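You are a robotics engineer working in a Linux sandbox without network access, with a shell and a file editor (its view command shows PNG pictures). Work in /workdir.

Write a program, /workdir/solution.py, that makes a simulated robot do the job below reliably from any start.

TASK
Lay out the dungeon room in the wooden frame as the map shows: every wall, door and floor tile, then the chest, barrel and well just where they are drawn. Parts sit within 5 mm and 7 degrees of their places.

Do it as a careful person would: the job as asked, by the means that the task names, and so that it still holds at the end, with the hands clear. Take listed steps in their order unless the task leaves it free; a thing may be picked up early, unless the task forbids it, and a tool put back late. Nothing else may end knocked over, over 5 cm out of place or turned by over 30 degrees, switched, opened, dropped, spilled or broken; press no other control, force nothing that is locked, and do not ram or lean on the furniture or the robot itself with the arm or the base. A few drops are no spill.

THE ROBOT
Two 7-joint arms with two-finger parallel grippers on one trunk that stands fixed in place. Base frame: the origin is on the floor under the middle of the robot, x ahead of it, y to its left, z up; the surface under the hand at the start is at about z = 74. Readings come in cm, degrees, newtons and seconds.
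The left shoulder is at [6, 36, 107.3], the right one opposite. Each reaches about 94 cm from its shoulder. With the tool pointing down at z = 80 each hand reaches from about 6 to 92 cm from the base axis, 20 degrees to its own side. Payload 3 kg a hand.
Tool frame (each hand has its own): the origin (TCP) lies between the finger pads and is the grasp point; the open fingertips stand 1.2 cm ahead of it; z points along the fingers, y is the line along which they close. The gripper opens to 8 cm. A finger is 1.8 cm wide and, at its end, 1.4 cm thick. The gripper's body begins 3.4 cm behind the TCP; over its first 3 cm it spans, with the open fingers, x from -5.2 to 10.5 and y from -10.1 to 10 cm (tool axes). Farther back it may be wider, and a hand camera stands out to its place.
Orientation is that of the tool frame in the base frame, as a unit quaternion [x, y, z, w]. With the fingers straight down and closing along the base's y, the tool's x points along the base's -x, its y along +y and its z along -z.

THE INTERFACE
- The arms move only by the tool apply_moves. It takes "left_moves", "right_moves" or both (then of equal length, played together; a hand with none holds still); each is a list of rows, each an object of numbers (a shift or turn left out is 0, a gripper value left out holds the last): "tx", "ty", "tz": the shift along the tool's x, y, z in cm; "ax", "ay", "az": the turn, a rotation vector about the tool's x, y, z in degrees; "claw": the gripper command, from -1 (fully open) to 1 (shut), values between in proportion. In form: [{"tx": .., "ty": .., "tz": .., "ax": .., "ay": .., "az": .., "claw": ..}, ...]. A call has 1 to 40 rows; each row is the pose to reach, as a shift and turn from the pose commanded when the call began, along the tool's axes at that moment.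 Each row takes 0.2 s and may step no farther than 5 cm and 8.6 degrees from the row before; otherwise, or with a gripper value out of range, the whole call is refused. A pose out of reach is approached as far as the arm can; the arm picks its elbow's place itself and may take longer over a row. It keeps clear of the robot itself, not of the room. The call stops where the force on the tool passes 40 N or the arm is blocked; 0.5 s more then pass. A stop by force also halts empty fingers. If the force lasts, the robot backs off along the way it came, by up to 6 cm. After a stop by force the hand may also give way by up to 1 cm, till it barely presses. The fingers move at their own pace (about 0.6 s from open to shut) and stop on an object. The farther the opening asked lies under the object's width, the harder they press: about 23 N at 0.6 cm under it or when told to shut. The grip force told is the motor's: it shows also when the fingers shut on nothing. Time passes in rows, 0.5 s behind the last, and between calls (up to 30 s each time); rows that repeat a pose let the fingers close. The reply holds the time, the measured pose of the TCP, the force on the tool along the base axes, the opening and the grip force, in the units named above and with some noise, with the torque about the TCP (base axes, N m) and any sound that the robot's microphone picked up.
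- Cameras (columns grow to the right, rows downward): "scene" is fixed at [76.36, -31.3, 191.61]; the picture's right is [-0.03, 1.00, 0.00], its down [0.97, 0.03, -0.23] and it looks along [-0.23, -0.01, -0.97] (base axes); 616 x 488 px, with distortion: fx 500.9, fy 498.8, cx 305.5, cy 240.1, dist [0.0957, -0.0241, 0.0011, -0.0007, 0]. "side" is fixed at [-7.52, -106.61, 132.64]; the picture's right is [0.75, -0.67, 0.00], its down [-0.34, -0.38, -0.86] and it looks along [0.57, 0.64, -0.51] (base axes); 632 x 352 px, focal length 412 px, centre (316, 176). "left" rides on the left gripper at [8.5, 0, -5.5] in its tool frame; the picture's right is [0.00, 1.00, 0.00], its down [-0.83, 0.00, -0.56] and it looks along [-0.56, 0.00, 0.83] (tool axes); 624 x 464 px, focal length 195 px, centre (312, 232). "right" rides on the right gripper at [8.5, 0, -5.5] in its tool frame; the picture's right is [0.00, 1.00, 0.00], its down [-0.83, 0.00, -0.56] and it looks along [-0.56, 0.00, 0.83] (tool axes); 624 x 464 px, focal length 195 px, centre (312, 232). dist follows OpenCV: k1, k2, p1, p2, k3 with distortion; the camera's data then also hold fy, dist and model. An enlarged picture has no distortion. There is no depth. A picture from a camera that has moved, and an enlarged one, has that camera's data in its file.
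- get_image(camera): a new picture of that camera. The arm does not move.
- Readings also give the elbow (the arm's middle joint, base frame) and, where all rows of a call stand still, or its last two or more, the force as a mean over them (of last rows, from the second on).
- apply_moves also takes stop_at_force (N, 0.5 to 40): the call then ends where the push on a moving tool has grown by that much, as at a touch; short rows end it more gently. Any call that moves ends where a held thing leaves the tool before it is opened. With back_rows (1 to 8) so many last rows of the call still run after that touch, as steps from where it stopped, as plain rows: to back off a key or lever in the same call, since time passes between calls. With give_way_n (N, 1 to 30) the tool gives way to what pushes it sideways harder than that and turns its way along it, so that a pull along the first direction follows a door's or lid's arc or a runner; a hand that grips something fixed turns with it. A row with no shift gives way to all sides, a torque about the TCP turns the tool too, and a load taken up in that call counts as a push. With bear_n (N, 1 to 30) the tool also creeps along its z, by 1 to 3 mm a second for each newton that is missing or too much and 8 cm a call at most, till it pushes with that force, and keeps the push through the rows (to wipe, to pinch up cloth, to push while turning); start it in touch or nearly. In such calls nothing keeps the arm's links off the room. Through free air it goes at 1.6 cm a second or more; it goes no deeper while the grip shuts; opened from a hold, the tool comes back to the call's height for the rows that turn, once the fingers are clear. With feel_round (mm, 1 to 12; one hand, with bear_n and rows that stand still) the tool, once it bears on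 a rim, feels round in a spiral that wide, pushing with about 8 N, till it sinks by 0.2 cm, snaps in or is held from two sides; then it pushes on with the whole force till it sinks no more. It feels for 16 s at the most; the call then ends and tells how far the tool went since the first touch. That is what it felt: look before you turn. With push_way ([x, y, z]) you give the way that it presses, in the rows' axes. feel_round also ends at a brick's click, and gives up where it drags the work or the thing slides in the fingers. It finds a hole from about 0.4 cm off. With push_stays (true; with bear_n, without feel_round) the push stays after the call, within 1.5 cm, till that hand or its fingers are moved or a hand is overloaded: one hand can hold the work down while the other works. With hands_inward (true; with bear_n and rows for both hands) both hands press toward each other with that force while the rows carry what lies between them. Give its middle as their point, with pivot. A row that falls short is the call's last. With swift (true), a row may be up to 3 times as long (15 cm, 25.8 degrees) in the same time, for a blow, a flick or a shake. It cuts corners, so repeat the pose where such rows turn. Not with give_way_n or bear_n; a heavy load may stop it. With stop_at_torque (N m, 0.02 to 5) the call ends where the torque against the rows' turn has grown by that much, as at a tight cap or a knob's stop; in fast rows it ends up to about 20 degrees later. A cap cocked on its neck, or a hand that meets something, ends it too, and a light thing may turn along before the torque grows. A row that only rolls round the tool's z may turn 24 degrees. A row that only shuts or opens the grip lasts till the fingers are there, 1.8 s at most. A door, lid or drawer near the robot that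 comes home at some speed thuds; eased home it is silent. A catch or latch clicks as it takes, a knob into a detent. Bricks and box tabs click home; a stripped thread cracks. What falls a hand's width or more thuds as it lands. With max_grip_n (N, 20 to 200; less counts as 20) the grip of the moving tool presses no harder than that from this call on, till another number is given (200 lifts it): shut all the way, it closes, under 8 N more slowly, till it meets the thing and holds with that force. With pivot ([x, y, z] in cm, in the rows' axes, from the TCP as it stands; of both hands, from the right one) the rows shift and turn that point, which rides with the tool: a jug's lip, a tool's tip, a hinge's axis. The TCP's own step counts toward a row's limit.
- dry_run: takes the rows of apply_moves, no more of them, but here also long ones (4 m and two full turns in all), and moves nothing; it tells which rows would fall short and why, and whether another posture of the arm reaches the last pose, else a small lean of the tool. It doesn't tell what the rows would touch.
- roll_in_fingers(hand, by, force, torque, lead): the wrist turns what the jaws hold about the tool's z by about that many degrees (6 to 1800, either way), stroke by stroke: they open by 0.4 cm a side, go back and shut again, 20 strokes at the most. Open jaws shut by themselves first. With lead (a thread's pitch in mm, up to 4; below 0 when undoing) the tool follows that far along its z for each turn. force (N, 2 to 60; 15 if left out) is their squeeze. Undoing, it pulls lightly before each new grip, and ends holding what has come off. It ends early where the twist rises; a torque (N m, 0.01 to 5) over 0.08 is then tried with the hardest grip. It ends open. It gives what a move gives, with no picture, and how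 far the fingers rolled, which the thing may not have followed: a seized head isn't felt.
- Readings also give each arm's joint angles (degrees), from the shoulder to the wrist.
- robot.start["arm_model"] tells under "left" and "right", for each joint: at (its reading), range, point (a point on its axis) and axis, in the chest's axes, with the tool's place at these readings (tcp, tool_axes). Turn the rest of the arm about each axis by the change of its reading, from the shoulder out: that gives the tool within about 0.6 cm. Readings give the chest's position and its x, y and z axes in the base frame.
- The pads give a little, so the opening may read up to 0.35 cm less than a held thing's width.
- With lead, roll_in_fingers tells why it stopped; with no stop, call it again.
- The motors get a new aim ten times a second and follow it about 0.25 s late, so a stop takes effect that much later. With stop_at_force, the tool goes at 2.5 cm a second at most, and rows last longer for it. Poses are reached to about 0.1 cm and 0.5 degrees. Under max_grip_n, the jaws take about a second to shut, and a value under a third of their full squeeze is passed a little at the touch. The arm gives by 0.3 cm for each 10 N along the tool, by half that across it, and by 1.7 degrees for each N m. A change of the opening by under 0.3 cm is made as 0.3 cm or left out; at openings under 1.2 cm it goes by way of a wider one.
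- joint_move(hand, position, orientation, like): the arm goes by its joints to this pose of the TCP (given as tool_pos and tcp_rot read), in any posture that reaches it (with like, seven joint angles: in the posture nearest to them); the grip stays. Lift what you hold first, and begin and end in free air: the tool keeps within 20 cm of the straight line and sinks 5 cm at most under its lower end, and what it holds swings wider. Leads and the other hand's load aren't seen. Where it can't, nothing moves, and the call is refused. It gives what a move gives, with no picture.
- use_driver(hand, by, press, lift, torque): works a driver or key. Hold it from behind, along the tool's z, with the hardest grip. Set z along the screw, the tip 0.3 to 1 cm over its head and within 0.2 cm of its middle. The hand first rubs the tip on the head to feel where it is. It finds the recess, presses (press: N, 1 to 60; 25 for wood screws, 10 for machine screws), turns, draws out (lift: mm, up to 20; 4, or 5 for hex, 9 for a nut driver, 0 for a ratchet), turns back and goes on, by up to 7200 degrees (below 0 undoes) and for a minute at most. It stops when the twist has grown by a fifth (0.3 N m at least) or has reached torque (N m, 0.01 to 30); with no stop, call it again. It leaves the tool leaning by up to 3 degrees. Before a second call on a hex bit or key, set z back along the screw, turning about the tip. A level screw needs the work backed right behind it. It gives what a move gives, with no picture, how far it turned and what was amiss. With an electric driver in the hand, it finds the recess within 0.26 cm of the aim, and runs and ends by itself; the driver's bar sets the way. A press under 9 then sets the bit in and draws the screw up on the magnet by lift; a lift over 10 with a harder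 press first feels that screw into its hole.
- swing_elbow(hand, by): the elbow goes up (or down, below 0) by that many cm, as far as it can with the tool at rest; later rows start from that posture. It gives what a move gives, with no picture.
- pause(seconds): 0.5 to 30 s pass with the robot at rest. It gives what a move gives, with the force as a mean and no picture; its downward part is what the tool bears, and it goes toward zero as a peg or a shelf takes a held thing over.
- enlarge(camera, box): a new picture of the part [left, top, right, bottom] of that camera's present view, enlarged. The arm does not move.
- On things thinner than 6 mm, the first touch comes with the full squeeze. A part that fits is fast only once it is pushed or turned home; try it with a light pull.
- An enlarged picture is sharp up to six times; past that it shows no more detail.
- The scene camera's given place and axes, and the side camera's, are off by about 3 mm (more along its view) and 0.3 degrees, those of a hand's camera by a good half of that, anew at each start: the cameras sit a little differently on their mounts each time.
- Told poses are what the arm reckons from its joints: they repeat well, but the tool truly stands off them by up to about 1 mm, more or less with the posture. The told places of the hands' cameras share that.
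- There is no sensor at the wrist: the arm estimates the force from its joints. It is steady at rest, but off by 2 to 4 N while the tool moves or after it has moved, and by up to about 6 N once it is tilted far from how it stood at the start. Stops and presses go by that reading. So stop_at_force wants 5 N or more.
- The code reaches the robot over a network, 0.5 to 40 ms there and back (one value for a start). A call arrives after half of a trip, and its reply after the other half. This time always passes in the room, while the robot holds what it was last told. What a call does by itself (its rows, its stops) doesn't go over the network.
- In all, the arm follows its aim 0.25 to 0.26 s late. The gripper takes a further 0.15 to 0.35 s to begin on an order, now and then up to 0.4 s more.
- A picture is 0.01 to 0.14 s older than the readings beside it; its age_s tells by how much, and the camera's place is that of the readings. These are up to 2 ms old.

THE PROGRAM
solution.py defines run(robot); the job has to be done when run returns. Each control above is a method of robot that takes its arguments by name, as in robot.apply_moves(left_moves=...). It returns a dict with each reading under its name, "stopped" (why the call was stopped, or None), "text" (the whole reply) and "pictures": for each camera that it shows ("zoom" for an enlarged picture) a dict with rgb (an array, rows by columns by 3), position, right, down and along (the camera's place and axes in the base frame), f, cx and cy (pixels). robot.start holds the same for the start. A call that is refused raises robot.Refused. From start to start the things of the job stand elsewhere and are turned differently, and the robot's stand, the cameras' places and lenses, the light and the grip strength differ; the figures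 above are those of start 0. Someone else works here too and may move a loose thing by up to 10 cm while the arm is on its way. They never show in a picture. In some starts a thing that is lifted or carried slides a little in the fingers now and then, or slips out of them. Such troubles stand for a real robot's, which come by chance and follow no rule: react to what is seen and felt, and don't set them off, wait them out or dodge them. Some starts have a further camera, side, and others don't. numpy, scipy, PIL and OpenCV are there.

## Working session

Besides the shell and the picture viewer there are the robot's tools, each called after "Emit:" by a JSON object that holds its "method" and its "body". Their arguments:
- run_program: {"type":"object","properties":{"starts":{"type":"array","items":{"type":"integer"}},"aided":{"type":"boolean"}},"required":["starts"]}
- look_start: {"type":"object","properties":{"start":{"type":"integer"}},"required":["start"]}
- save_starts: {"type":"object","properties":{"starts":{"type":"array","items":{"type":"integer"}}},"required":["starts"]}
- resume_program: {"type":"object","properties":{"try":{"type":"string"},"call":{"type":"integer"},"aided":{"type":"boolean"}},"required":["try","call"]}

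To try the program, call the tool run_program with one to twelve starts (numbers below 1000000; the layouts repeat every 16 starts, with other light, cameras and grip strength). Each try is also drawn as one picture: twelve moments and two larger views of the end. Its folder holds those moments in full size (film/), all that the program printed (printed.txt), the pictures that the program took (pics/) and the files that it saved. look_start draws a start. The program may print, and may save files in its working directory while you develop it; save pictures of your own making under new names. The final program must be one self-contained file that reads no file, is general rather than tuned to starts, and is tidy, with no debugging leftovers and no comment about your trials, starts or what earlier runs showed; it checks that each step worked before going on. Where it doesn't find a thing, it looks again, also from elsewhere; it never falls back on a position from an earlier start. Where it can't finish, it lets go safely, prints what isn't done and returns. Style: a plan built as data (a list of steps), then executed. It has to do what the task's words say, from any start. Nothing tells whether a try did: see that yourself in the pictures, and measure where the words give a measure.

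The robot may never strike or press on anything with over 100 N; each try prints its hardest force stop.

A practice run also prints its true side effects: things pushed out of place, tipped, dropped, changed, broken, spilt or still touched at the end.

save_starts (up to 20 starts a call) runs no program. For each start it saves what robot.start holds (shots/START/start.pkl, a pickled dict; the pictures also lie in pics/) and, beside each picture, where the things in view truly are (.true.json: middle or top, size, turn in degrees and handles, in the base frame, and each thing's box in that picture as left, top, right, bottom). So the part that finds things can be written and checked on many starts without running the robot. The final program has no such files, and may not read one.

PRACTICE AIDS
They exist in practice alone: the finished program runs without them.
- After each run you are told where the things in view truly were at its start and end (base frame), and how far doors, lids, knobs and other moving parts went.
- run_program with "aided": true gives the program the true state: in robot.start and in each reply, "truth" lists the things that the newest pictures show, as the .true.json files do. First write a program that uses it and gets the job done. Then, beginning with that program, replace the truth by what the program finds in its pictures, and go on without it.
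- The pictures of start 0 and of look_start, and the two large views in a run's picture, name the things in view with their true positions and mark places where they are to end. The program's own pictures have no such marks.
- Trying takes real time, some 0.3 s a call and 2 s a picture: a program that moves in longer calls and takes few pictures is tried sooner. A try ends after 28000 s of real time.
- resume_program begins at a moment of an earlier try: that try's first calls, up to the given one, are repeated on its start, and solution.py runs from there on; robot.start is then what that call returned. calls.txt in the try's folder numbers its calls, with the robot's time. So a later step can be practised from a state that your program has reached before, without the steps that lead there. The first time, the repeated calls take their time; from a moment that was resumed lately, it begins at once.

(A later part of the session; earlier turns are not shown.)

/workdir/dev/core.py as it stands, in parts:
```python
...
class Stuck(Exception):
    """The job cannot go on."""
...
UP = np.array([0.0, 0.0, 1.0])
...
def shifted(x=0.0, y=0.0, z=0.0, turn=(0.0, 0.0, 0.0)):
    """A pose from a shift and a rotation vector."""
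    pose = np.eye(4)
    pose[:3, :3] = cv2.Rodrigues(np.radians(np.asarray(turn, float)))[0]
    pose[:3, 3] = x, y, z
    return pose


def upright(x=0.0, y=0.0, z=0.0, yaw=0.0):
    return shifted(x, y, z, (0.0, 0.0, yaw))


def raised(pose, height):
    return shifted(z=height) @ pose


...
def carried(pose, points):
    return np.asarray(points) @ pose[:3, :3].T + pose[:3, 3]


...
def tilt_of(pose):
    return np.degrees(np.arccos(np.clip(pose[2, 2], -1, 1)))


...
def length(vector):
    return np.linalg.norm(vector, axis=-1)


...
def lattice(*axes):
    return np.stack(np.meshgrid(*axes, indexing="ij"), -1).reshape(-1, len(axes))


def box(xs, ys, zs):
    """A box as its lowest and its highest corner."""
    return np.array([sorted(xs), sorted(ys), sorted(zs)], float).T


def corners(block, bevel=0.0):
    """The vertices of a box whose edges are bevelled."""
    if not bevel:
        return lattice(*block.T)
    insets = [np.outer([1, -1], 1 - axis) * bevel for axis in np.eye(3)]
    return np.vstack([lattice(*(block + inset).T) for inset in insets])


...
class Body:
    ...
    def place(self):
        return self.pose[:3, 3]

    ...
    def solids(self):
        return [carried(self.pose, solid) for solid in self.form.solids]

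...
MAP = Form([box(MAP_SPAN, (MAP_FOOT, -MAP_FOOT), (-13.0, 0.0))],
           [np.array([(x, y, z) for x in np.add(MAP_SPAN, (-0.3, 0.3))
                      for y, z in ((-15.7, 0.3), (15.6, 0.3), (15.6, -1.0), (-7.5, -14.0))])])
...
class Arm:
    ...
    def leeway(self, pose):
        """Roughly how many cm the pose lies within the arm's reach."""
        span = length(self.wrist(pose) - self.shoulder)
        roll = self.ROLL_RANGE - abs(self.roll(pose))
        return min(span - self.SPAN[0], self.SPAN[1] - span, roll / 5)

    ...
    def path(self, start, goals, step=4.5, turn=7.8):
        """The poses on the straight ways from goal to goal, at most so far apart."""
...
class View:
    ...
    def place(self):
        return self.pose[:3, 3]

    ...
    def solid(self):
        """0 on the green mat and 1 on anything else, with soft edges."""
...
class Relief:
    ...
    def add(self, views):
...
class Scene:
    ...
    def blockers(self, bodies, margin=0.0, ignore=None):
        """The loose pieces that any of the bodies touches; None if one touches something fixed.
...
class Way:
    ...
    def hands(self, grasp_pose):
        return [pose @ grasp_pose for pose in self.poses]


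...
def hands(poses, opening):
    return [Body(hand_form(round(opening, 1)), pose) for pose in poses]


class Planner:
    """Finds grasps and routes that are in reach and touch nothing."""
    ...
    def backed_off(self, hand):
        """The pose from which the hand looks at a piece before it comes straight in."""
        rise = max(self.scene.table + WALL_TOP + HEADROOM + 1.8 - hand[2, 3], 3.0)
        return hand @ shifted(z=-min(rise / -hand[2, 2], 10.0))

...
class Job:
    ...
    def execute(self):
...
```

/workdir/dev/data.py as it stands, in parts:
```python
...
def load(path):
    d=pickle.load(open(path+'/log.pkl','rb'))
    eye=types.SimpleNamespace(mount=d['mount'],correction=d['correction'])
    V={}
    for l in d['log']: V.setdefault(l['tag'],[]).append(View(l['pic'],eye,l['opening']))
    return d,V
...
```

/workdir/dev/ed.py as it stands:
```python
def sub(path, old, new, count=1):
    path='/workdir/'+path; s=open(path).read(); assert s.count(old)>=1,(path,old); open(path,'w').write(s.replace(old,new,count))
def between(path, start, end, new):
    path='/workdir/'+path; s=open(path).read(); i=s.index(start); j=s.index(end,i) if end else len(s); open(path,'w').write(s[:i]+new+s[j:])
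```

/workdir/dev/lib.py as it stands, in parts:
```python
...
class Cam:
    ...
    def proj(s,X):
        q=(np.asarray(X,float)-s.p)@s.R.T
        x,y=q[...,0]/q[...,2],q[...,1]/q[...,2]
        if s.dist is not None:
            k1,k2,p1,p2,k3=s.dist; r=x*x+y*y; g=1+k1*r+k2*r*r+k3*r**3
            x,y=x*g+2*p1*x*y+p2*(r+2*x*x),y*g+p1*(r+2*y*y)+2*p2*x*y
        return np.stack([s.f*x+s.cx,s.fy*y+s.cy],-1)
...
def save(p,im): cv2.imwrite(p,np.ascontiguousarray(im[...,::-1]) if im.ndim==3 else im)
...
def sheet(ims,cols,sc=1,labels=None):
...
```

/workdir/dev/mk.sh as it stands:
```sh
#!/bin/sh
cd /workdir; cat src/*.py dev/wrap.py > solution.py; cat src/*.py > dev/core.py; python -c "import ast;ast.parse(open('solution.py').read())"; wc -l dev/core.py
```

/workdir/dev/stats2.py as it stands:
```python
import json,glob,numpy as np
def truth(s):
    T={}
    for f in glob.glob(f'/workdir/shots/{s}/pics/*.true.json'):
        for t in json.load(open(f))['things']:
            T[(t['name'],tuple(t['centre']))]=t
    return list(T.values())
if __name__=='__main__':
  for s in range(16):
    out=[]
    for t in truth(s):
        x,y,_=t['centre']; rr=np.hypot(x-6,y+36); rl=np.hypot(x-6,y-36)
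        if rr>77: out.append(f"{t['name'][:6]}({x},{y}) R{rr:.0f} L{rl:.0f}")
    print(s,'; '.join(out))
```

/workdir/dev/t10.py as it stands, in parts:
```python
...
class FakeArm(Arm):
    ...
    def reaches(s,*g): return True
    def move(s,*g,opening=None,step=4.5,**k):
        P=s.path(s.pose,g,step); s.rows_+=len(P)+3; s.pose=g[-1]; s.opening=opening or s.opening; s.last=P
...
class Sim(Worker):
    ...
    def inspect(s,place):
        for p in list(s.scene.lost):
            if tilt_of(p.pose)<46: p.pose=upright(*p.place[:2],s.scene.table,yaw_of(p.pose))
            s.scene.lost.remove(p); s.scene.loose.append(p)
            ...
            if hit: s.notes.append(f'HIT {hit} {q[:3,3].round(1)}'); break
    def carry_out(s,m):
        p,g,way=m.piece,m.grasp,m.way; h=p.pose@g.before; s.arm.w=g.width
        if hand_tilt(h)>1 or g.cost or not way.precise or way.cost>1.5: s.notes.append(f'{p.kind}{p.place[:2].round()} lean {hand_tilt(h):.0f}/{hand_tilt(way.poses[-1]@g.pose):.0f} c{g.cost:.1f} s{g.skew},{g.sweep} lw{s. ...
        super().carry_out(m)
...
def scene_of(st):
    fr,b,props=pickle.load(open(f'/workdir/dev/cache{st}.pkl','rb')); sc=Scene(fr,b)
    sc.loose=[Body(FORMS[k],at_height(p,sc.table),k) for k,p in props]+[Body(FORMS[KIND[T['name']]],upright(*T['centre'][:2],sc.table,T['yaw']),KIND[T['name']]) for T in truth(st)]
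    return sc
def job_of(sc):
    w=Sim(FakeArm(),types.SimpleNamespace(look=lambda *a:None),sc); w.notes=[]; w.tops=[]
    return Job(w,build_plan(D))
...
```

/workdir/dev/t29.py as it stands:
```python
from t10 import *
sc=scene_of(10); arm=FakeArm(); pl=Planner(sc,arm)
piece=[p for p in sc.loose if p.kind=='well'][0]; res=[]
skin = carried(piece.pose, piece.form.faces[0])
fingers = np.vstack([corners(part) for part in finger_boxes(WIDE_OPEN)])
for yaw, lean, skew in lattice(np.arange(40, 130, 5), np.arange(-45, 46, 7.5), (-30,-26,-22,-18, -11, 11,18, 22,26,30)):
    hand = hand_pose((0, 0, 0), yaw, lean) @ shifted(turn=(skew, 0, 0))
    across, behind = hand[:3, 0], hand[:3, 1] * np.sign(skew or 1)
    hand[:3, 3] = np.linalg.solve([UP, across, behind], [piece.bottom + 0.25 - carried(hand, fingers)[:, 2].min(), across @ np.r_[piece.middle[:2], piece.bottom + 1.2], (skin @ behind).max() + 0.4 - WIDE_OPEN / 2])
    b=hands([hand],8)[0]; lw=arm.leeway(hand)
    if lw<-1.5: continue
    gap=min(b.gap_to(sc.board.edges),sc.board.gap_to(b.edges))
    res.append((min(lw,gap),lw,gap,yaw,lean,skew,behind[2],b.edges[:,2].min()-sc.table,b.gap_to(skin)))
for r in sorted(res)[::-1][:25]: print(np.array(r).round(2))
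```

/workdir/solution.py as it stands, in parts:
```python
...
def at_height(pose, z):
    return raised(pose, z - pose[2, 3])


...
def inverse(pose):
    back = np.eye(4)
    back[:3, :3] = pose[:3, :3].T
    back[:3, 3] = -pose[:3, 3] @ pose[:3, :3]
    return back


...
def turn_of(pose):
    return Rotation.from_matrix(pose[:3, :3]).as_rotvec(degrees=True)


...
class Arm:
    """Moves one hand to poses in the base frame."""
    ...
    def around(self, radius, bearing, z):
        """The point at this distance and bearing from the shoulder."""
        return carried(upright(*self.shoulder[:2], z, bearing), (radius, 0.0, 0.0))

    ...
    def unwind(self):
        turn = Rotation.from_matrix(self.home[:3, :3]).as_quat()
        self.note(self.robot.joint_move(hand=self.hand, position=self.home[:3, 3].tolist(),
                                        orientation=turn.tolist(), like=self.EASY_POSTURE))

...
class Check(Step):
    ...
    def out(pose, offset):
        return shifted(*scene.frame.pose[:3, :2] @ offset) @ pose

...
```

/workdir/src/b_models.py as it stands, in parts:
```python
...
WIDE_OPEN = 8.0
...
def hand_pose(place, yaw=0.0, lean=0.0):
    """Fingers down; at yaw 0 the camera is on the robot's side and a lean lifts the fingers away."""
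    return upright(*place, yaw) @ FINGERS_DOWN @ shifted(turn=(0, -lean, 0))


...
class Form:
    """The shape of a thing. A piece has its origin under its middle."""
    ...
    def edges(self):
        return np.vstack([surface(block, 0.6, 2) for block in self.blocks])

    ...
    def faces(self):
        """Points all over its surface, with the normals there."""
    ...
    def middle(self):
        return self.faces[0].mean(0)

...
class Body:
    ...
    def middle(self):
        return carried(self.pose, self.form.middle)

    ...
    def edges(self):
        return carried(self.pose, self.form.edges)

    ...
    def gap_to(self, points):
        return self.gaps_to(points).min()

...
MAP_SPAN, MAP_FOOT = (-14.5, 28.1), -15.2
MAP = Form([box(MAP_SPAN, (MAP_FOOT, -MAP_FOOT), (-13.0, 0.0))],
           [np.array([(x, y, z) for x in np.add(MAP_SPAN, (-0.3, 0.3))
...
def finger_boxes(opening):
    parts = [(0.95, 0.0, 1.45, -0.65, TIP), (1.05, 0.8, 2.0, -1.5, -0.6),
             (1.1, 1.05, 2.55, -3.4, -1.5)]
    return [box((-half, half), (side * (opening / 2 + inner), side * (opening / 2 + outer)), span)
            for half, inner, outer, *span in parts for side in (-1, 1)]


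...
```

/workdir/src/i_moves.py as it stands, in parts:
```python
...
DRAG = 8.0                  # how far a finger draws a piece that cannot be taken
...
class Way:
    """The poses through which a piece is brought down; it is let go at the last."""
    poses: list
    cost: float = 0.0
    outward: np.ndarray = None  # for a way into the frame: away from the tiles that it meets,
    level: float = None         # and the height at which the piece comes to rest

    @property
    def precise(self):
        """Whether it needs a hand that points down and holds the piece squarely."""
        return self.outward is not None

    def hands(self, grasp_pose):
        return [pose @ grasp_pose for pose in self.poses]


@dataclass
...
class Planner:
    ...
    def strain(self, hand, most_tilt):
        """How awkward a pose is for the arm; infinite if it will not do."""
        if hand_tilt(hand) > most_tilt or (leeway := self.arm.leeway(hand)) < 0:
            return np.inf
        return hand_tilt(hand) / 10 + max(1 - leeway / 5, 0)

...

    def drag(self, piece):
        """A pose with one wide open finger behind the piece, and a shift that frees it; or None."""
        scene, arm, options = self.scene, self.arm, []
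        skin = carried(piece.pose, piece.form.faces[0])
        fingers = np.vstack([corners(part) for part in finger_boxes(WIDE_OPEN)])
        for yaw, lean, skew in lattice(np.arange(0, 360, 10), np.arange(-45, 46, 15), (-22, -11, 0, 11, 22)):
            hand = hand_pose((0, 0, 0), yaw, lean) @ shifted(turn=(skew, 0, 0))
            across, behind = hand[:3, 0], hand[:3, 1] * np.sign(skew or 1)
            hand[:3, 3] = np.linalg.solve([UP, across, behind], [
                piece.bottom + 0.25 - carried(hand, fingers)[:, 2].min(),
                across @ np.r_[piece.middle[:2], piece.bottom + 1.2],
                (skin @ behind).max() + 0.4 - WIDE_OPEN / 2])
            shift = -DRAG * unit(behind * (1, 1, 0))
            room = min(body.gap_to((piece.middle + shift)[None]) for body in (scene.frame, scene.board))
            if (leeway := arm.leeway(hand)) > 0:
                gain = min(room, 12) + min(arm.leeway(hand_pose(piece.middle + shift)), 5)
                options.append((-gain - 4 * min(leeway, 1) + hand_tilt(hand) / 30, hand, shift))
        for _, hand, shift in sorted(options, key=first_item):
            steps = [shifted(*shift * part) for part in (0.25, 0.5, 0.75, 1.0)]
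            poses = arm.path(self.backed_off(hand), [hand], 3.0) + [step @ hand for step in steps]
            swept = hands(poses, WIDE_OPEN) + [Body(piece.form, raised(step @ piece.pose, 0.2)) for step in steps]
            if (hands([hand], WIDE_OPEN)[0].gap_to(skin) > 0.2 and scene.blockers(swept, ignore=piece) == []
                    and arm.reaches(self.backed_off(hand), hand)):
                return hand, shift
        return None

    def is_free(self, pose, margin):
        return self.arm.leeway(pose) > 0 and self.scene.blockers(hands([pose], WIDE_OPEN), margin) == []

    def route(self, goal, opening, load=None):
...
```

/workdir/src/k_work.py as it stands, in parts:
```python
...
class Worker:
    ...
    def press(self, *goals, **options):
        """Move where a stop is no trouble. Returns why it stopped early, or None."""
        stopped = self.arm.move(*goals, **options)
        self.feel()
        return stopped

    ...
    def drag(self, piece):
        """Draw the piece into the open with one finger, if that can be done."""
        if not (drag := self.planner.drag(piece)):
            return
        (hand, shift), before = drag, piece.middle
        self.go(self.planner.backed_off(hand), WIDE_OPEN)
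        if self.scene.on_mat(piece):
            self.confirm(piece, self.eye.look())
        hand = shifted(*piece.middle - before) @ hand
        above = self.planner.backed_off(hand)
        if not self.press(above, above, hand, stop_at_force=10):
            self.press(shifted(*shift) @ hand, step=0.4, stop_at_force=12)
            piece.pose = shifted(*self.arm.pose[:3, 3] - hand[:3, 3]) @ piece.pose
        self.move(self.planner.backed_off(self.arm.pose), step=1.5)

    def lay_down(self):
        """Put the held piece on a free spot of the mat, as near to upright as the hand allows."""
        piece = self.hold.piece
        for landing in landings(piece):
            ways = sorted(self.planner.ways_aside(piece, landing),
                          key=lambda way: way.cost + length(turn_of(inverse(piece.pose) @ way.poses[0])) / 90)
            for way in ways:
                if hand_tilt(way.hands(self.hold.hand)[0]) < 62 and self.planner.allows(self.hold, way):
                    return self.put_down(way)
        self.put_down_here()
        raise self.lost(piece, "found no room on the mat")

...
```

View /workdir/dev/o.png

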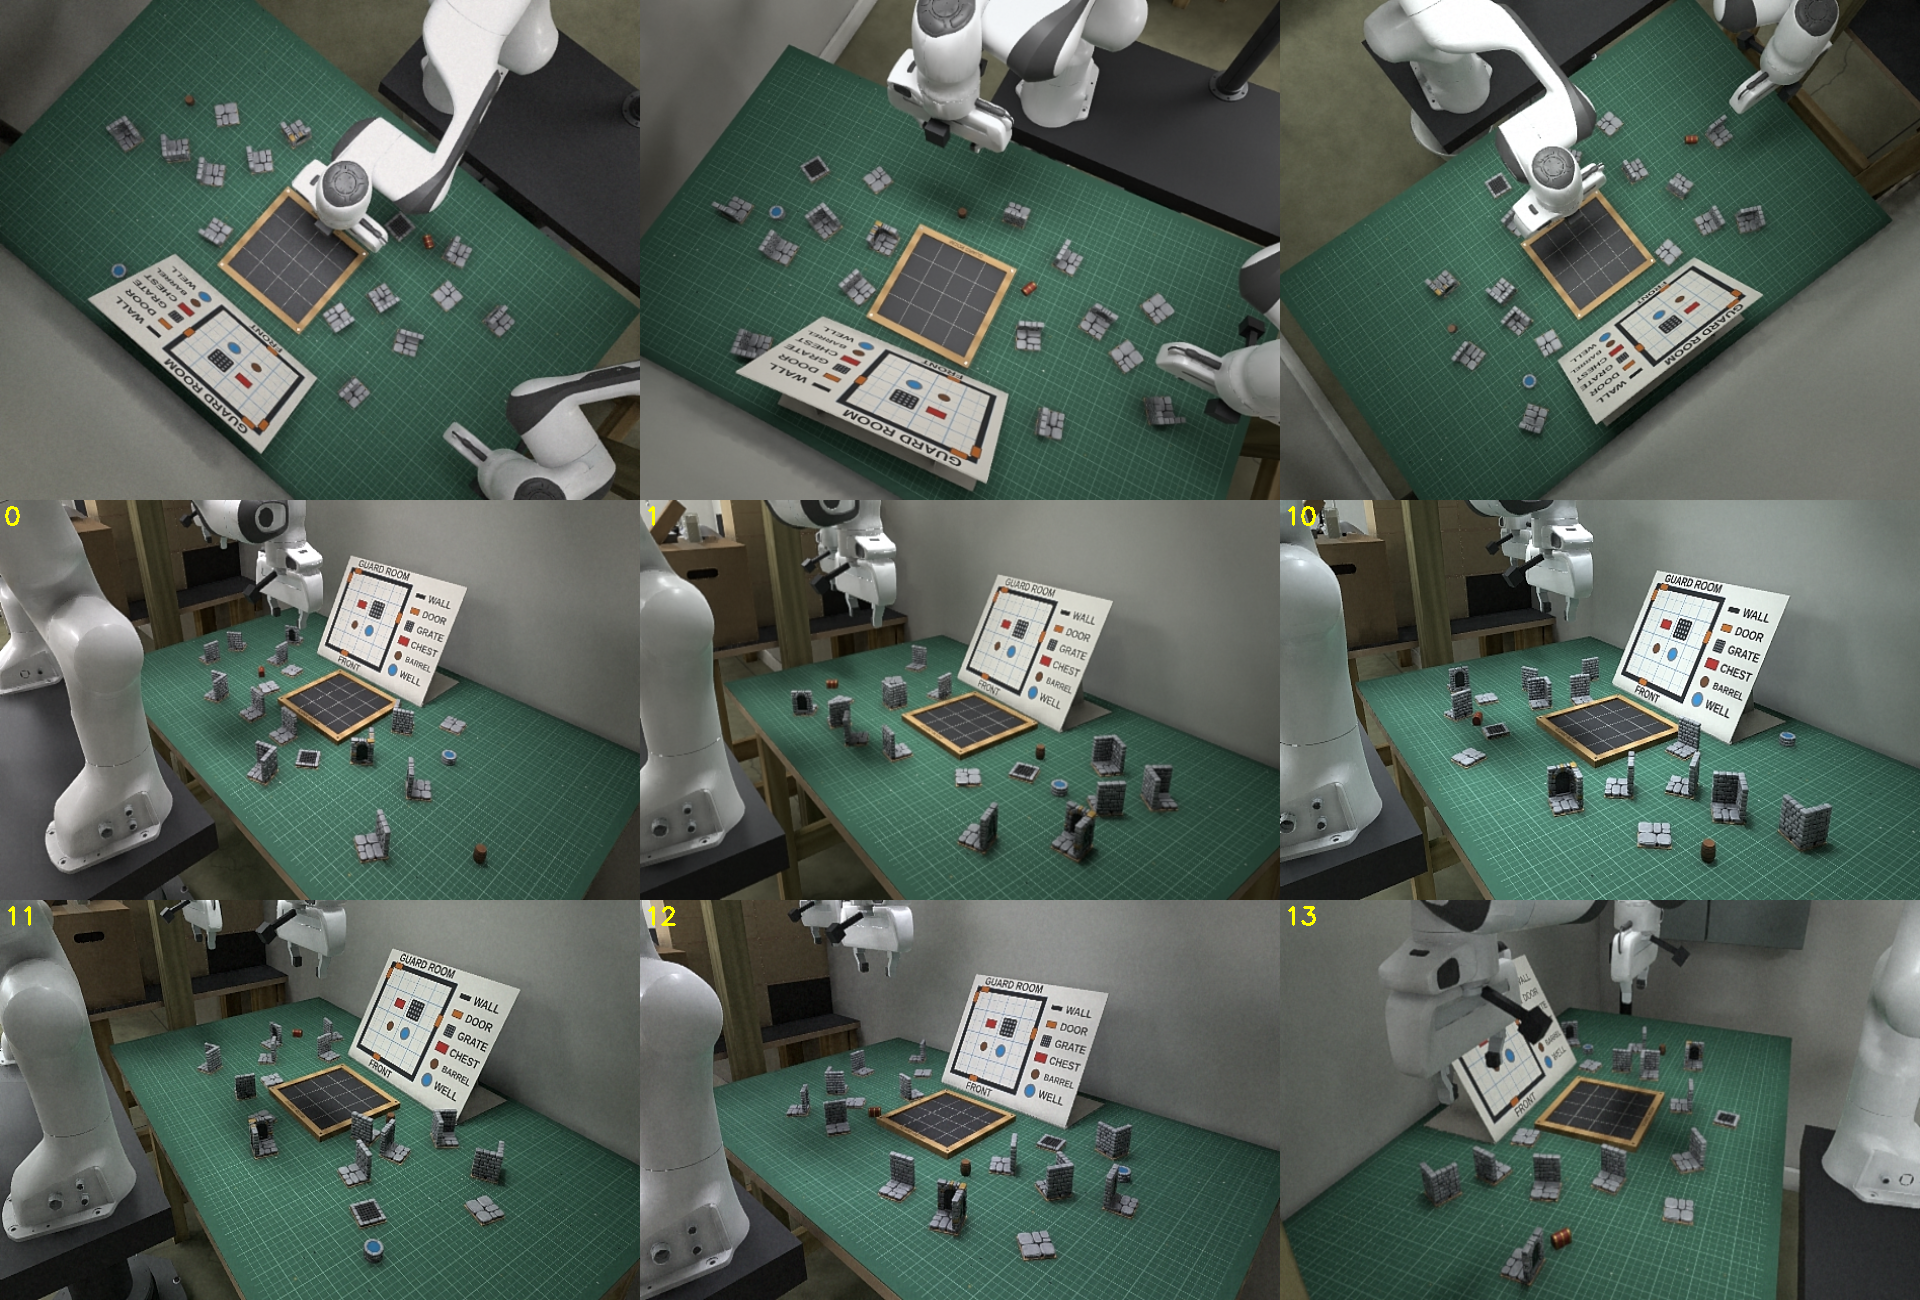

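```bash
cd /workdir && cat > dev/t31.py <<'E'
from data import *
ims=[]
for st,cam in ((10,'side'),(13,'side'),(8,'scene'),(13,'scene'),(8,'side'),(6,'side')):
    c=lib.Cam(f'/workdir/shots/{st}/pics/000_{cam}'); fr,b,_=pickle.load(open(f'/workdir/dev/cache{st}.pkl','rb'))
    S=Body(MAP,b).solids[0]; px=c.proj(S); lo=px.min(0)-10; k=600/(np.ptp(px,axis=0).max()+20)
    im=cv2.warpAffine((c.rgb*1.5).clip(0,255).astype(np.uint8),np.float32([[k,0,-lo[0]*k],[0,k,-lo[1]*k]]),(600,600),flags=cv2.INTER_CUBIC)
    for p in px: cv2.circle(im,tuple(((p-lo)*k).astype(int).tolist()),3,(255,0,0),-1)
    ims.append(im)
lib.save('dev/o.png',lib.sheet(ims,3,1))
E
python dev/t31.py
```

```text
(no output)
```

View /workdir/dev/o.png

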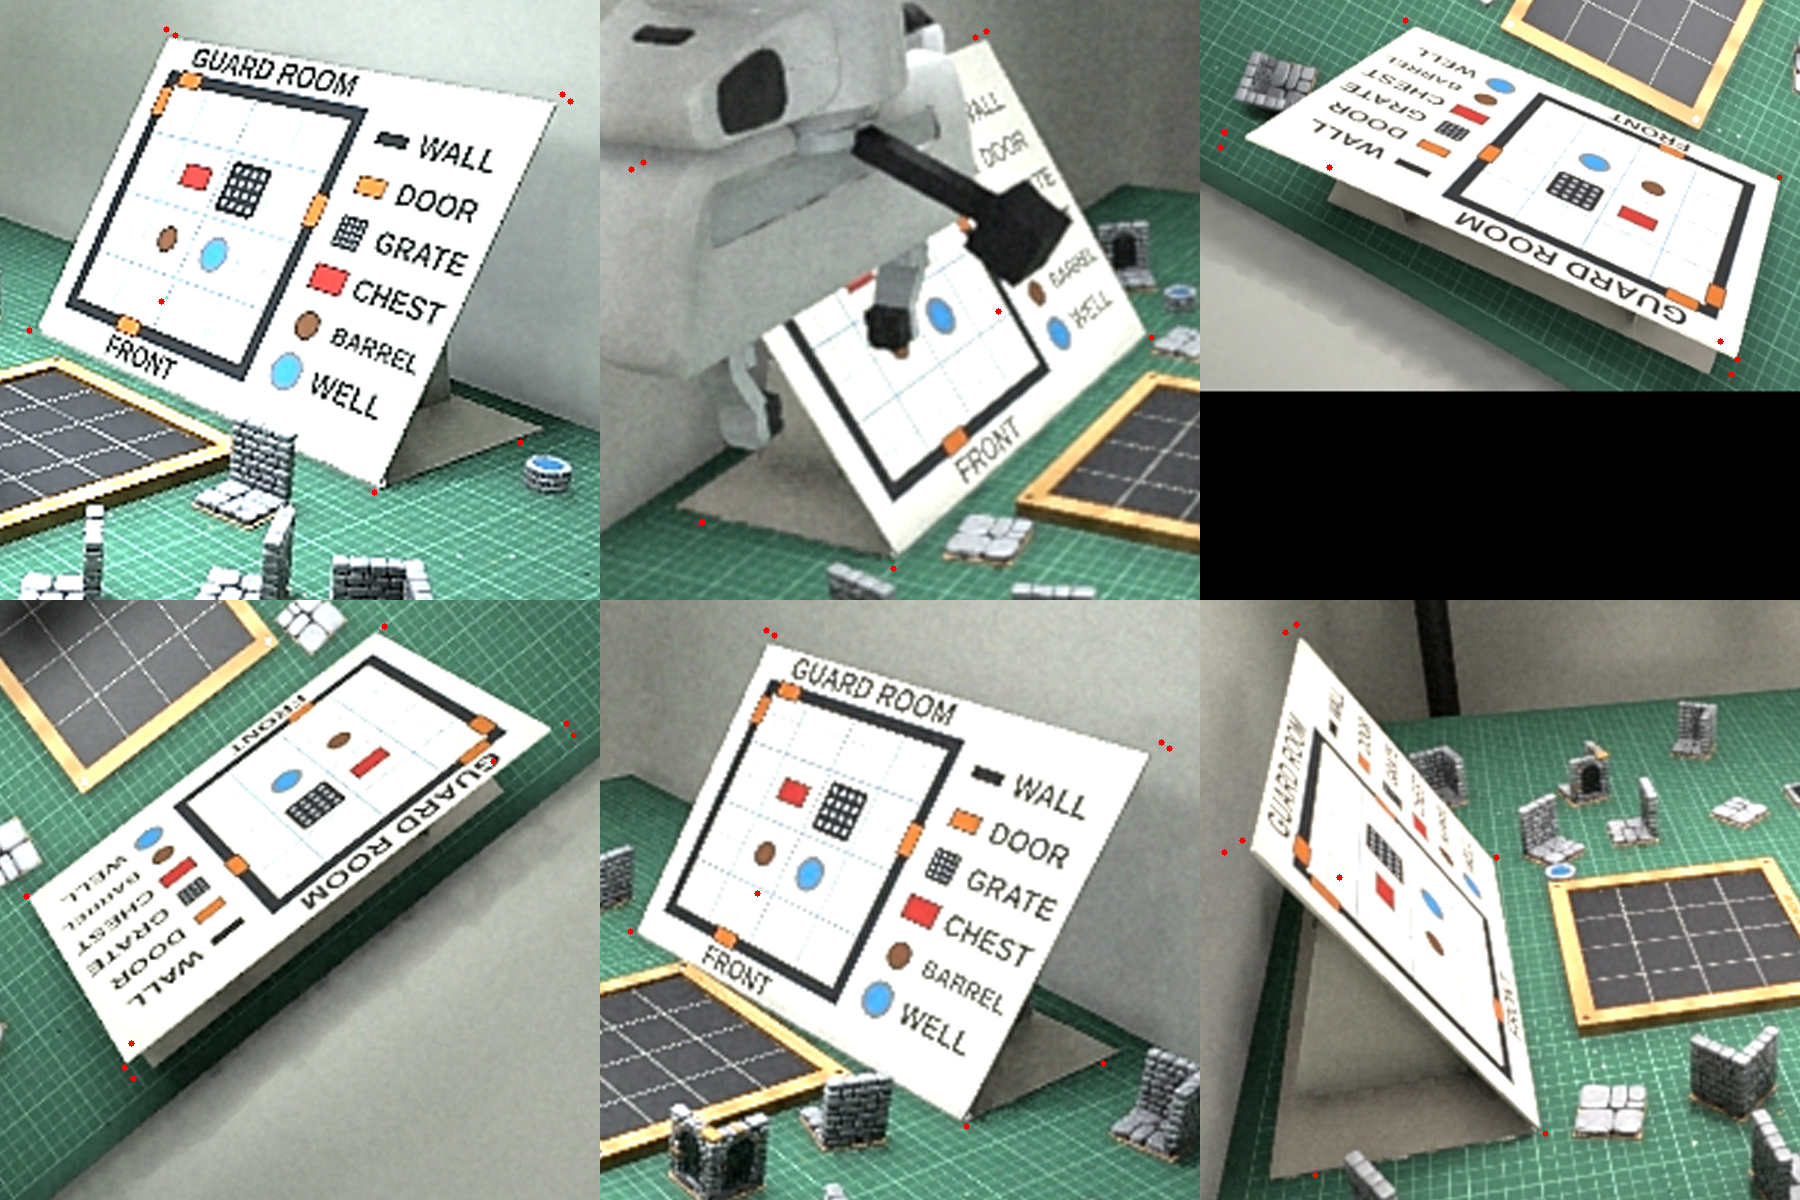

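```bash
cd /workdir && python - <<'E'
import sys; sys.path.insert(0,'dev')
from ed import *
sub('src/b_models.py','''MAP = Form([box(MAP_SPAN, (MAP_FOOT, -MAP_FOOT), (-13.0, 0.0))],''','''MAP = Form([box(MAP_SPAN, (MAP_FOOT, -MAP_FOOT), (-0.8, 0.0)),
            box(np.add(MAP_SPAN, (6, -6)), (MAP_FOOT, -MAP_FOOT), (-13.0, 0.0))],''')
s=open('dev/t29.py').read()
s=s.replace("    gap=min(b.gap_to(sc.board.edges),sc.board.gap_to(b.edges))","    if b.edges[:,2].min()<sc.table+.2: continue\n    gap=min(min(b.gap_to(sc.board.edges),sc.board.gap_to(b.edges)) for b in hands(arm.path(pl.backed_off(hand),[hand],1.5)+[pl.backed_off(hand)],8))").replace('np.arange(40, 130, 5)','np.arange(20, 150, 5)')
open('dev/t29.py','w').write(s)
E
timeout 300 python dev/t29.py
```

```text
[ 0.46  0.48  0.46 65.   22.5  30.   -0.46  0.25  1.06]
[ 0.39  0.39  0.84 65.   30.   30.   -0.43  0.25  1.09]
[ 0.18  0.18  0.34 70.    7.5  30.   -0.5   0.25  0.96]
[ 0.18  0.45  0.18 65.   15.   30.   -0.48  0.25  1.02]
[ 0.15  0.15  1.02 70.   15.   30.   -0.48  0.25  1.01]
[  0.14   0.14   0.17 105.    -7.5   30.    -0.5    0.25   0.97]
[ 0.01  0.01  1.36 70.   22.5  30.   -0.46  0.25  1.05]
[-0.   -0.    0.74 75.    7.5  30.   -0.5   0.25  0.96]
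[-0.04  0.96 -0.04 60.   30.   30.   -0.43  0.25  1.11]
[-0.06  0.31 -0.06 65.    7.5  30.   -0.5   0.25  0.97]
[ -0.08  -0.08   0.32 110.    -7.5   30.    -0.5    0.25   0.97]
[-0.09  0.   -0.09 80.    0.   30.   -0.5   0.25  0.87]
[-0.12 -0.12  0.36 85.    0.   30.   -0.5   0.25  0.87]
[-0.12 -0.12  0.3  60.   30.   26.   -0.38  0.25  0.92]
[ -0.15   0.29  -0.15 100.    -7.5   30.    -0.5    0.25   0.96]
[-0.2  -0.2   1.89 75.   15.   30.   -0.48  0.25  1.01]
[-0.2  -0.2  -0.03 60.   22.5  26.   -0.41  0.25  0.88]
[-0.23 -0.23  1.75 70.   30.   30.   -0.43  0.25  1.1 ]
[-0.25 -0.25  1.11 80.    7.5  30.   -0.5   0.25  0.96]
[-0.28 -0.28  0.79 90.    0.   30.   -0.5   0.25  0.87]
[-0.33  0.86 -0.33 60.   22.5  30.   -0.46  0.25  1.04]
[ -0.35  -0.35   0.26 115.    -7.5   30.    -0.5    0.25   0.96]
[-0.37 -0.14 -0.37 50.   30.   22.   -0.32  0.25  0.82]
[-0.38  0.38 -0.38 95.   -7.5  30.   -0.5   0.25  0.95]
[-0.38 -0.38 -0.21 60.   15.   26.   -0.42  0.25  0.86]
```

```bash
cd /workdir && python - <<'E'
import sys; sys.path.insert(0,'dev')
from ed import *
sub('src/b_models.py','''MAP = Form([box(MAP_SPAN, (MAP_FOOT, -MAP_FOOT), (-0.8, 0.0)),
            box(np.add(MAP_SPAN, (6, -6)), (MAP_FOOT, -MAP_FOOT), (-13.0, 0.0))],''','''MAP = Form([box(MAP_SPAN, (MAP_FOOT, -MAP_FOOT), (-13.0, 0.0))],''')
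between('src/i_moves.py','    def drag(self, piece):','    def is_free','''    def drag(self, piece):
        """A pose with one wide open finger on the piece, and a shift that frees it; or None."""
        def gain(shift):
            room = min(body.gap_to((top + shift)[None]) for body in (scene.frame, scene.board))
            return min(room, 12) + min(arm.leeway(hand_pose(top + shift)), 5)

        scene, arm = self.scene, self.arm
        points = carried(piece.pose, piece.form.faces[0])
        over = points[length((points - piece.bounds.mean(0))[:, :2]) < 0.7]
        top = np.r_[piece.bounds.mean(0)[:2], over[:, 2].max(initial=piece.middle[2])]
        shifts = [DRAG * upright(yaw=yaw)[:3, 0] for yaw in range(0, 360, 30)]
        poses = []
        for yaw, lean, skew in lattice(np.arange(0, 360, 10), np.arange(-45, 46, 15), (-20, -8, 8, 20)):
            hand = hand_pose((0, 0, 0), yaw, lean) @ shifted(turn=(skew, 0, 0))
            tips = carried(hand, np.vstack([corners(part) for part in finger_boxes(WIDE_OPEN)]))
            poses.append(shifted(*top - tips[tips[:, 2] < tips[:, 2].min() + 0.1].mean(0)) @ hand)
        for hand in sorted(poses, key=lambda pose: self.strain(pose, 55) - 3 * min(arm.leeway(pose), 2)):
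            way_in = hands(arm.path(hand, [self.backed_off(hand)], 2.0) + [raised(hand, 0.3)], WIDE_OPEN)
            if (arm.leeway(hand) < 0 or min(body.gap_to(points) for body in way_in) < 0.1
                    or scene.blockers(way_in, 0.6, piece) != []):
                continue
            for shift in sorted(shifts, key=gain)[:-4:-1]:
                swept = [Body(body.form, shifted(*shift * part + 0.2 * UP) @ body.pose)
                         for body in (piece, way_in[-1]) for part in (0.25, 0.5, 0.75, 1.0)]
                if scene.blockers(swept, ignore=piece) == [] and arm.reaches(self.backed_off(hand), hand):
                    return hand, shift
        return None

''')
sub('src/b_models.py','''    @property
    def bottom(self):
        return min(solid[:, 2].min() for solid in self.solids)
''','''    @property
    def bounds(self):
        points = np.vstack(self.solids)
        return np.array([points.min(0), points.max(0)])

    @property
    def bottom(self):
        return self.bounds[0, 2]
''')
between('src/k_work.py','''        if not self.press(above, above, hand, stop_at_force=10):
            self.press(shifted''','    def lay_down','''        self.move(above, above, raised(hand, 0.6), stop_at_force=10)
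        self.press(raised(hand, -0.6), step=0.1, stop_at_force=6)
        hand = raised(self.arm.pose, -0.12)
        self.press(hand, hand, shifted(*shift) @ hand, step=0.4, stop_at_force=20)
        piece.pose = shifted(*(self.arm.pose - hand)[:2, 3]) @ piece.pose
        self.move(raised(self.arm.pose, 0.6), self.planner.backed_off(self.arm.pose), step=1.0)

''')
sub('src/k_work.py','"""Draw the piece into the open with one finger, if that can be done."""','"""Put a fingertip on the piece and draw it into the open, if that can be done."""')
sub('dev/t10.py',"    def carry_out(s,m):\n","    def carry_out(s,m):\n        if len(s.notes)>25: raise Stuck('loop')\n")
E
dev/mk.sh; cd dev; (timeout 280 python t10.py 10 > a.txt 2>&1 &) ; timeout 280 python t10.py 8; cat a.txt
```

```text
2489 dev/core.py
keeping the well in reach: the well could not be taken where it lay
keeping the well in reach: the well could not be taken where it lay
keeping the well in reach: the well could not be taken where it lay
keeping the well in reach: the well could not be taken where it lay
keeping the well in reach: the well could not be taken where it lay
keeping the well in reach: the well could not be taken where it lay
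keeping the well in reach: the well could not be taken where it lay
keeping the well in reach: the well could not be taken where it lay
keeping the well in reach: the well could not be taken where it lay
keeping the well in reach: the well could not be taken where it lay
10 157 s; rows 360 ['flagstone[45. -6.] lean 0/0 c1.0 s0,0 lw13.7 w0.6', 'flagstone[ 31. -32.] lean 8/8 c2.9 s0,0 lw1.3 w0.6', 'DRAG well [ 88.08124017 -64.32723616  74.10596464] None', 'DRAG well [ 88.08124017 -64.32723616  74.10596464] None', 'DRAG well [ 88.08124017 -64.32723616  74.10596464] None', 'DRAG well [ 88.08124017 -64.32723616  74.10596464] None', 'DRAG well [ 88.08124017 -64.32723616  74.10596464] None', 'DRAG well [ 88.08124017 -64.32723616  74.10596464] None', 'DRAG well [ 88.08124017 -64.32723616  74.10596464] None', 'DRAG well [ 88.08124017 -64.32723616  74.10596464] None', 'DRAG well [ 88.08124017 -64.32723616  74.10596464] None', 'DRAG well [ 88.08124017 -64.32723616  74.10596464] None', 'FAIL keeping the well in reach failed too often'] [2.9, 3.1, 5.2, 3.2]
```

```bash
cd /workdir/dev; cat > t29.py <<'E'
from t10 import *
sc=scene_of(10); arm=FakeArm(); self=Planner(sc,arm); scene=sc
piece=[p for p in sc.loose if p.kind=='well'][0]; res=[]
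points = carried(piece.pose, piece.form.faces[0]); top=piece.place+(0,0,2)
for yaw, lean, skew in lattice(np.arange(0, 360, 10), np.arange(-45, 46, 15), (-20, -8, 8, 20)):
    hand = hand_pose((0, 0, 0), yaw, lean) @ shifted(turn=(skew, 0, 0))
    tips = carried(hand, np.vstack([corners(part) for part in finger_boxes(WIDE_OPEN)]))
    hand=shifted(*top - tips[tips[:, 2] < tips[:, 2].min() + 0.1].mean(0)) @ hand
    lw=arm.leeway(hand)
    if lw<-.5: continue
    way_in = hands(arm.path(hand, [self.backed_off(hand)], 2.0) + [raised(hand, 0.3)], WIDE_OPEN)
    gap=min(min(b.gap_to(sc.board.edges),sc.board.gap_to(b.edges)) for b in way_in)
    res.append((min(lw,gap),lw,gap,yaw,lean,skew,min(b.edges[:,2].min() for b in way_in)-sc.table,min(b.gap_to(points) for b in way_in),len(sc.blockers(way_in,.6,piece) or [])))
for r in sorted(res)[::-1][:15]: print(np.array(r).round(2))
E
timeout 200 python t29.py; cat > t32.py <<'E'
import faulthandler; faulthandler.dump_traceback_later(100,exit=True)
from t10 import *
j=job_of(scene_of(8))
class L(list):
    def append(s,x): print(x,flush=True); list.append(s,x)
j.worker.notes=L(); j.execute()
E
python t32.py 2>&1 | tail -40
```

```text
[-0.02  0.77 -0.02  0.   45.    8.   -0.08  0.3   0.  ]
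[-0.08  0.29 -0.08 20.   45.   20.    0.27  0.3   0.  ]
[-0.28 -0.28  0.88 10.   45.    8.   -0.08  0.3   0.  ]
[-0.98  1.13 -0.98 10.   45.   20.    0.27  0.3   0.  ]
[ -1.04  -0.15  -1.04 350.    30.     8.     2.3    0.3    0.  ]
[ -1.04  -0.15  -1.04 170.   -30.    -8.     2.3    0.3    0.  ]
[ -1.11   1.69  -1.11 170.   -45.    -8.     2.3    0.3    0.  ]
[ -1.11   1.69  -1.11 350.    45.     8.    -0.08   0.3    0.  ]
[ -1.56  -0.28  -1.56 190.   -30.   -20.     2.3    0.3    0.  ]
[-1.56 -0.28 -1.56 10.   30.   20.    2.3   0.3   0.  ]
[ -1.65   0.29  -1.65 220.   -45.     8.     2.3    0.3    0.  ]
[-1.65  0.29 -1.65 40.   45.   -8.   -0.08  0.3   0.  ]
[ -1.87   0.57  -1.87 340.    30.     8.     2.3    0.3    0.  ]
[ -1.87   0.57  -1.87 160.   -30.    -8.     2.3    0.3    0.  ]
[ -2.     1.93  -2.   180.   -45.   -20.     2.3    0.3    0.  ]
flagstone[44.  5.] lean 0/0 c1.9 s0,0 lw7.9 w0.6
wall[75. -6.] lean 0/0 c2.0 s0,0 lw3.0 w0.0
corner[ 88. -66.] lean 38/38 c2.0 s0,0 lw0.2 w0.0 ASIDE [ 67. -63.] t0
chest[ 52. -21.] lean 8/8 c0.0 s0,0 lw20.8 w0.0 ASIDE [ 48. -14.] t0
DRAG chest [ 63.80629619 -34.43890032  74.10479347] None
Timeout (0:01:40)!
Thread 0x00007fc7eeeb5780 (most recent call first):
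  File "/workdir/dev/core.py", line ??? in approach
  <invalid frame>
```

```bash
cd /workdir && python - <<'E'
import sys; sys.path.insert(0,'dev')
from ed import *
sub('src/i_moves.py','''        for yaw, lean, skew in lattice(np.arange(0, 360, 10), np.arange(-45, 46, 15), (-20, -8, 8, 20)):
            hand = hand_pose((0, 0, 0), yaw, lean) @ shifted(turn=(skew, 0, 0))
            tips = carried(hand, np.vstack([corners(part) for part in finger_boxes(WIDE_OPEN)]))
            poses.append(shifted(*top - tips[tips[:, 2] < tips[:, 2].min() + 0.1].mean(0)) @ hand)
        for hand in sorted(poses, key=lambda pose: self.strain(pose, 55) - 3 * min(arm.leeway(pose), 2)):
''','''        for yaw, lean, skew, pad in itertools.product(range(0, 360, 5), range(-45, 46, 15), (-7, 0, 7),
                                                      finger_boxes(WIDE_OPEN)[:2]):
            hand = hand_pose((0, 0, 0), yaw, lean) @ shifted(turn=(skew, 0, 0))
            tip = carried(hand, corners(pad))
            poses.append(shifted(*top - tip[tip[:, 2] < tip[:, 2].min() + 0.2].mean(0)) @ hand)
        for hand in sorted(poses, key=lambda pose: self.strain(pose, 55) - 3 * min(arm.leeway(pose), 2)):
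''')
sub('dev/t10.py',"if tilt_of(p.pose)<46:","if tilt_of(p.pose)<46 and s.scene.frame.gap_to(p.place[None])>1.1:")
s=open('dev/t29.py').read()
s=s.replace("for yaw, lean, skew in lattice(np.arange(0, 360, 10), np.arange(-45, 46, 15), (-20, -8, 8, 20)):","for yaw, lean, skew, pad in itertools.product(range(0, 360, 5), range(-45, 46, 15), (-7, 0, 7),finger_boxes(WIDE_OPEN)[:2]):").replace("np.vstack([corners(part) for part in finger_boxes(WIDE_OPEN)])","corners(pad)").replace("+ 0.1].mean","+ 0.2].mean")
open('dev/t29.py','w').write(s)
E
dev/mk.sh; cd dev; (timeout 200 python t29.py > a.txt 2>&1 &) ; timeout 280 python t10.py 10; cat a.txt
```

```text
2490 dev/core.py
keeping the well in reach: the well could not be taken where it lay
keeping the well in reach: the well could not be taken where it lay
keeping the well in reach: the well could not be taken where it lay
keeping the well in reach: the well could not be taken where it lay
keeping the well in reach: the well could not be taken where it lay
keeping the well in reach: the well could not be taken where it lay
keeping the well in reach: the well could not be taken where it lay
keeping the well in reach: the well could not be taken where it lay
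keeping the well in reach: the well could not be taken where it lay
keeping the well in reach: the well could not be taken where it lay
10 222 s; rows 360 ['flagstone[45. -6.] lean 0/0 c1.0 s0,0 lw13.7 w0.6', 'flagstone[ 31. -32.] lean 8/8 c2.9 s0,0 lw1.3 w0.6', 'DRAG well [ 88.08124017 -64.32723616  74.10596464] None', 'DRAG well [ 88.08124017 -64.32723616  74.10596464] None', 'DRAG well [ 88.08124017 -64.32723616  74.10596464] None', 'DRAG well [ 88.08124017 -64.32723616  74.10596464] None', 'DRAG well [ 88.08124017 -64.32723616  74.10596464] None', 'DRAG well [ 88.08124017 -64.32723616  74.10596464] None', 'DRAG well [ 88.08124017 -64.32723616  74.10596464] None', 'DRAG well [ 88.08124017 -64.32723616  74.10596464] None', 'DRAG well [ 88.08124017 -64.32723616  74.10596464] None', 'DRAG well [ 88.08124017 -64.32723616  74.10596464] None', 'FAIL keeping the well in reach failed too often'] [2.9, 3.1, 5.2, 3.2]
[  0.31   0.31   0.51 350.    45.    -7.    -0.99   0.27   0.  ]
[  0.06   0.58   0.06 355.    45.     0.    -0.42   0.3    0.  ]
[ 0.05  0.05  0.58  0.   45.    0.   -0.42  0.3   0.  ]
[ -0.02   0.85  -0.02 345.    45.    -7.    -0.99   0.27   0.  ]
[-0.1   0.39 -0.1   5.   45.    7.   -0.18  0.27  0.  ]
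[-0.12 -0.12  0.27 10.   45.    7.   -0.18  0.27  0.  ]
[ -0.3   -0.3    0.89 355.    45.    -7.    -0.99   0.28   0.  ]
[ -0.37   0.1   -0.37 335.    30.    -7.     1.23   0.23   0.  ]
[ -0.37   0.1   -0.37 155.   -30.     7.     1.23   0.23   0.  ]
[-0.38 -0.38 -0.18 65.   30.    7.    1.23  0.25  0.  ]
[ -0.43  -0.23  -0.43 120.   -15.     7.     1.1    0.24   0.  ]
[ -0.43  -0.23  -0.43 300.    15.    -7.     1.1    0.24   0.  ]
[ -0.44  -0.44  -0.   340.    30.    -7.     1.23   0.23   0.  ]
[ -0.44  -0.44  -0.   160.   -30.     7.     1.23   0.23   0.  ]
[ -0.48   1.06  -0.48 350.    45.     0.    -0.42   0.3    0.  ]
```

```bash
cd /workdir && dev/mk.sh && cat >> solution.py <<'E'

def run(robot):
    arm=Arm(robot,'right'); other=Arm(robot,'left')
    other.move(hand_pose((32, min(other.pose[1, 3], 20), 112)), hand_pose((30, 34, 112)))
    b=-38
    for yaw,lean,skew in ((0,0,0),(0,30,0),(10,30,7),(180,-45,0),(170,-45,0),(60,30,15),(140,-40,-10)):
        def pose(r): return hand_pose(arm.around(r,b,86),b+yaw,lean)@shifted(turn=(skew,0,0))
        arm.move(at_height(pose(62),95),pose(66))
        r=66
        while arm.leeway(pose(r))>1.0: r+=0.05
        arm.move(pose(r)); out=[]
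        for k in range(9):
            g=pose(r+0.3*k); ok=arm.reaches(g); st=arm.move(g)
            out.append(f'{arm.leeway(g):.1f}:{"y" if ok else "n"}{length((g-arm.pose)[:3,3]):.2f}/{length(turn_of(inverse(g)@arm.pose)):.1f}/j4={arm.joints[3]:.0f}')
        print(yaw,lean,skew,round(r,1),*out)
        arm.move(at_height(pose(62),95))
    arm.move(arm.home); print(arm.joints); arm.unwind(); print(arm.joints,arm.pose[:3,3])
E
```

```text
2490 dev/core.py
```

Emit:
{"method": "run_program", "body": {"starts": [10]}}

```text
start 10: the program crashed; ended at 16 s after 20 calls; force stops 0; side effects: none; picture: runs/013_start10/film.png
truly, at the start (base frame, cm): flagstone tile middle [45.3, -5.8, 74.4], turned -98.0 degrees; iron grate tile middle [39.9, -23.9, 74.4], turned -8.0 degrees; flagstone tile middle [30.7, -31.6, 74.4], turned 16.0 degrees; flagstone tile middle [45.4, -70.8, 74.4], turned 50.0 degrees; straight wall tile middle [36.4, -10.2, 76.9], turned -167.0 degrees; double door corner tile middle [38.5, -55.8, 76.9], turned -107.0 degrees; blind corner tile middle [55.1, -16.5, 76.9], turned -107.0 degrees; straight wall tile middle [58.1, -63.7, 76.9], turned -146.0 degrees; straight wall tile middle [74.9, -7.8, 76.9], turned 175.0 degrees; door wall tile middle [48.7, -57.5, 76.9], turned -130.0 degrees; straight wall tile middle [64.7, -21.0, 76.9], turned -15.0 degrees; straight wall tile middle [67.5, -54.0, 76.9], turned -82.0 degrees; straight wall tile middle [59.2, -6.0, 76.9], turned 115.0 degrees; blind corner tile middle [64.0, -83.9, 76.9], turned 76.0 degrees; door wall tile middle [42.3, 6.3, 76.9], turned 176.0 degrees; blind corner tile middle [59.1, -73.4, 76.9], turned -132.0 degrees
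truly, at the end (base frame, cm): flagstone tile middle [45.3, -5.8, 74.4], turned -98.0 degrees; iron grate tile middle [39.9, -23.9, 74.4], turned -8.0 degrees; flagstone tile middle [30.7, -31.6, 74.4], turned 16.0 degrees; flagstone tile middle [45.4, -70.8, 74.4], turned 50.0 degrees; straight wall tile middle [36.4, -10.2, 76.9], turned -167.0 degrees; double door corner tile middle [38.5, -55.8, 76.9], turned -107.0 degrees; blind corner tile middle [55.1, -16.5, 76.9], turned -107.0 degrees; straight wall tile middle [58.1, -63.7, 76.9], turned -146.0 degrees; straight wall tile middle [74.9, -7.8, 76.9], turned 175.0 degrees; door wall tile middle [48.7, -57.5, 76.9], turned -130.0 degrees; straight wall tile middle [64.7, -21.0, 76.9], turned -15.0 degrees; straight wall tile middle [67.5, -54.0, 76.9], turned -82.0 degrees; straight wall tile middle [59.2, -6.0, 76.9], turned 115.0 degrees; blind corner tile middle [64.0, -83.9, 76.9], turned 76.0 degrees; door wall tile middle [42.3, 6.3, 76.9], turned 176.0 degrees; blind corner tile middle [59.1, -73.4, 76.9], turned -132.0 degrees
Traceback (most recent call last):
  File "solution.py", line 2613, in run
    g=pose(r+0.3*k); ok=arm.reaches(g); st=arm.move(g)
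                        ~~~~~~~~~~~^^^
  File "solution.py", line 2505, in g
    if after: after(r,time.time()-t,*a,**k)
              ~~~~~^^^^^^^^^^^^^^^^^^^^^^^^
  File "solution.py", line 2521, in <lambda>
    _wrap(Arm,'reaches',lambda r,t,arm,*g:r or P('  dry run refuses',g[-1][:3,3],arm.angles(g[-1]),round(arm.leeway(g[-1]),1),'from',arm.pose[:3,3],arm.angles(arm.pose),_S['dry'][:400]))
                                                                                                                                                                         ~~^^^^^^^
KeyError: 'dry'
```

```bash
cd /workdir && sed -i "s/^    arm=Arm(robot,'right'); other=Arm(robot,'left')/    robot=_Proxy(robot); arm=Arm(robot,'right'); other=Arm(robot,'left')/" solution.py && tail -20 solution.py | head -5
```

```text
    finally:
        j=_S.get('job'); P('real time',round(time.time()-t))
        if j: pickle.dump(dict(log=_log,snaps=_snaps,mount=j.worker.eye.mount,correction=j.worker.eye.correction,frame=j.scene.frame.pose,board=j.scene.board.pose,end=_state(j.scene)),open('log.pkl','wb'))

def run(robot):
```

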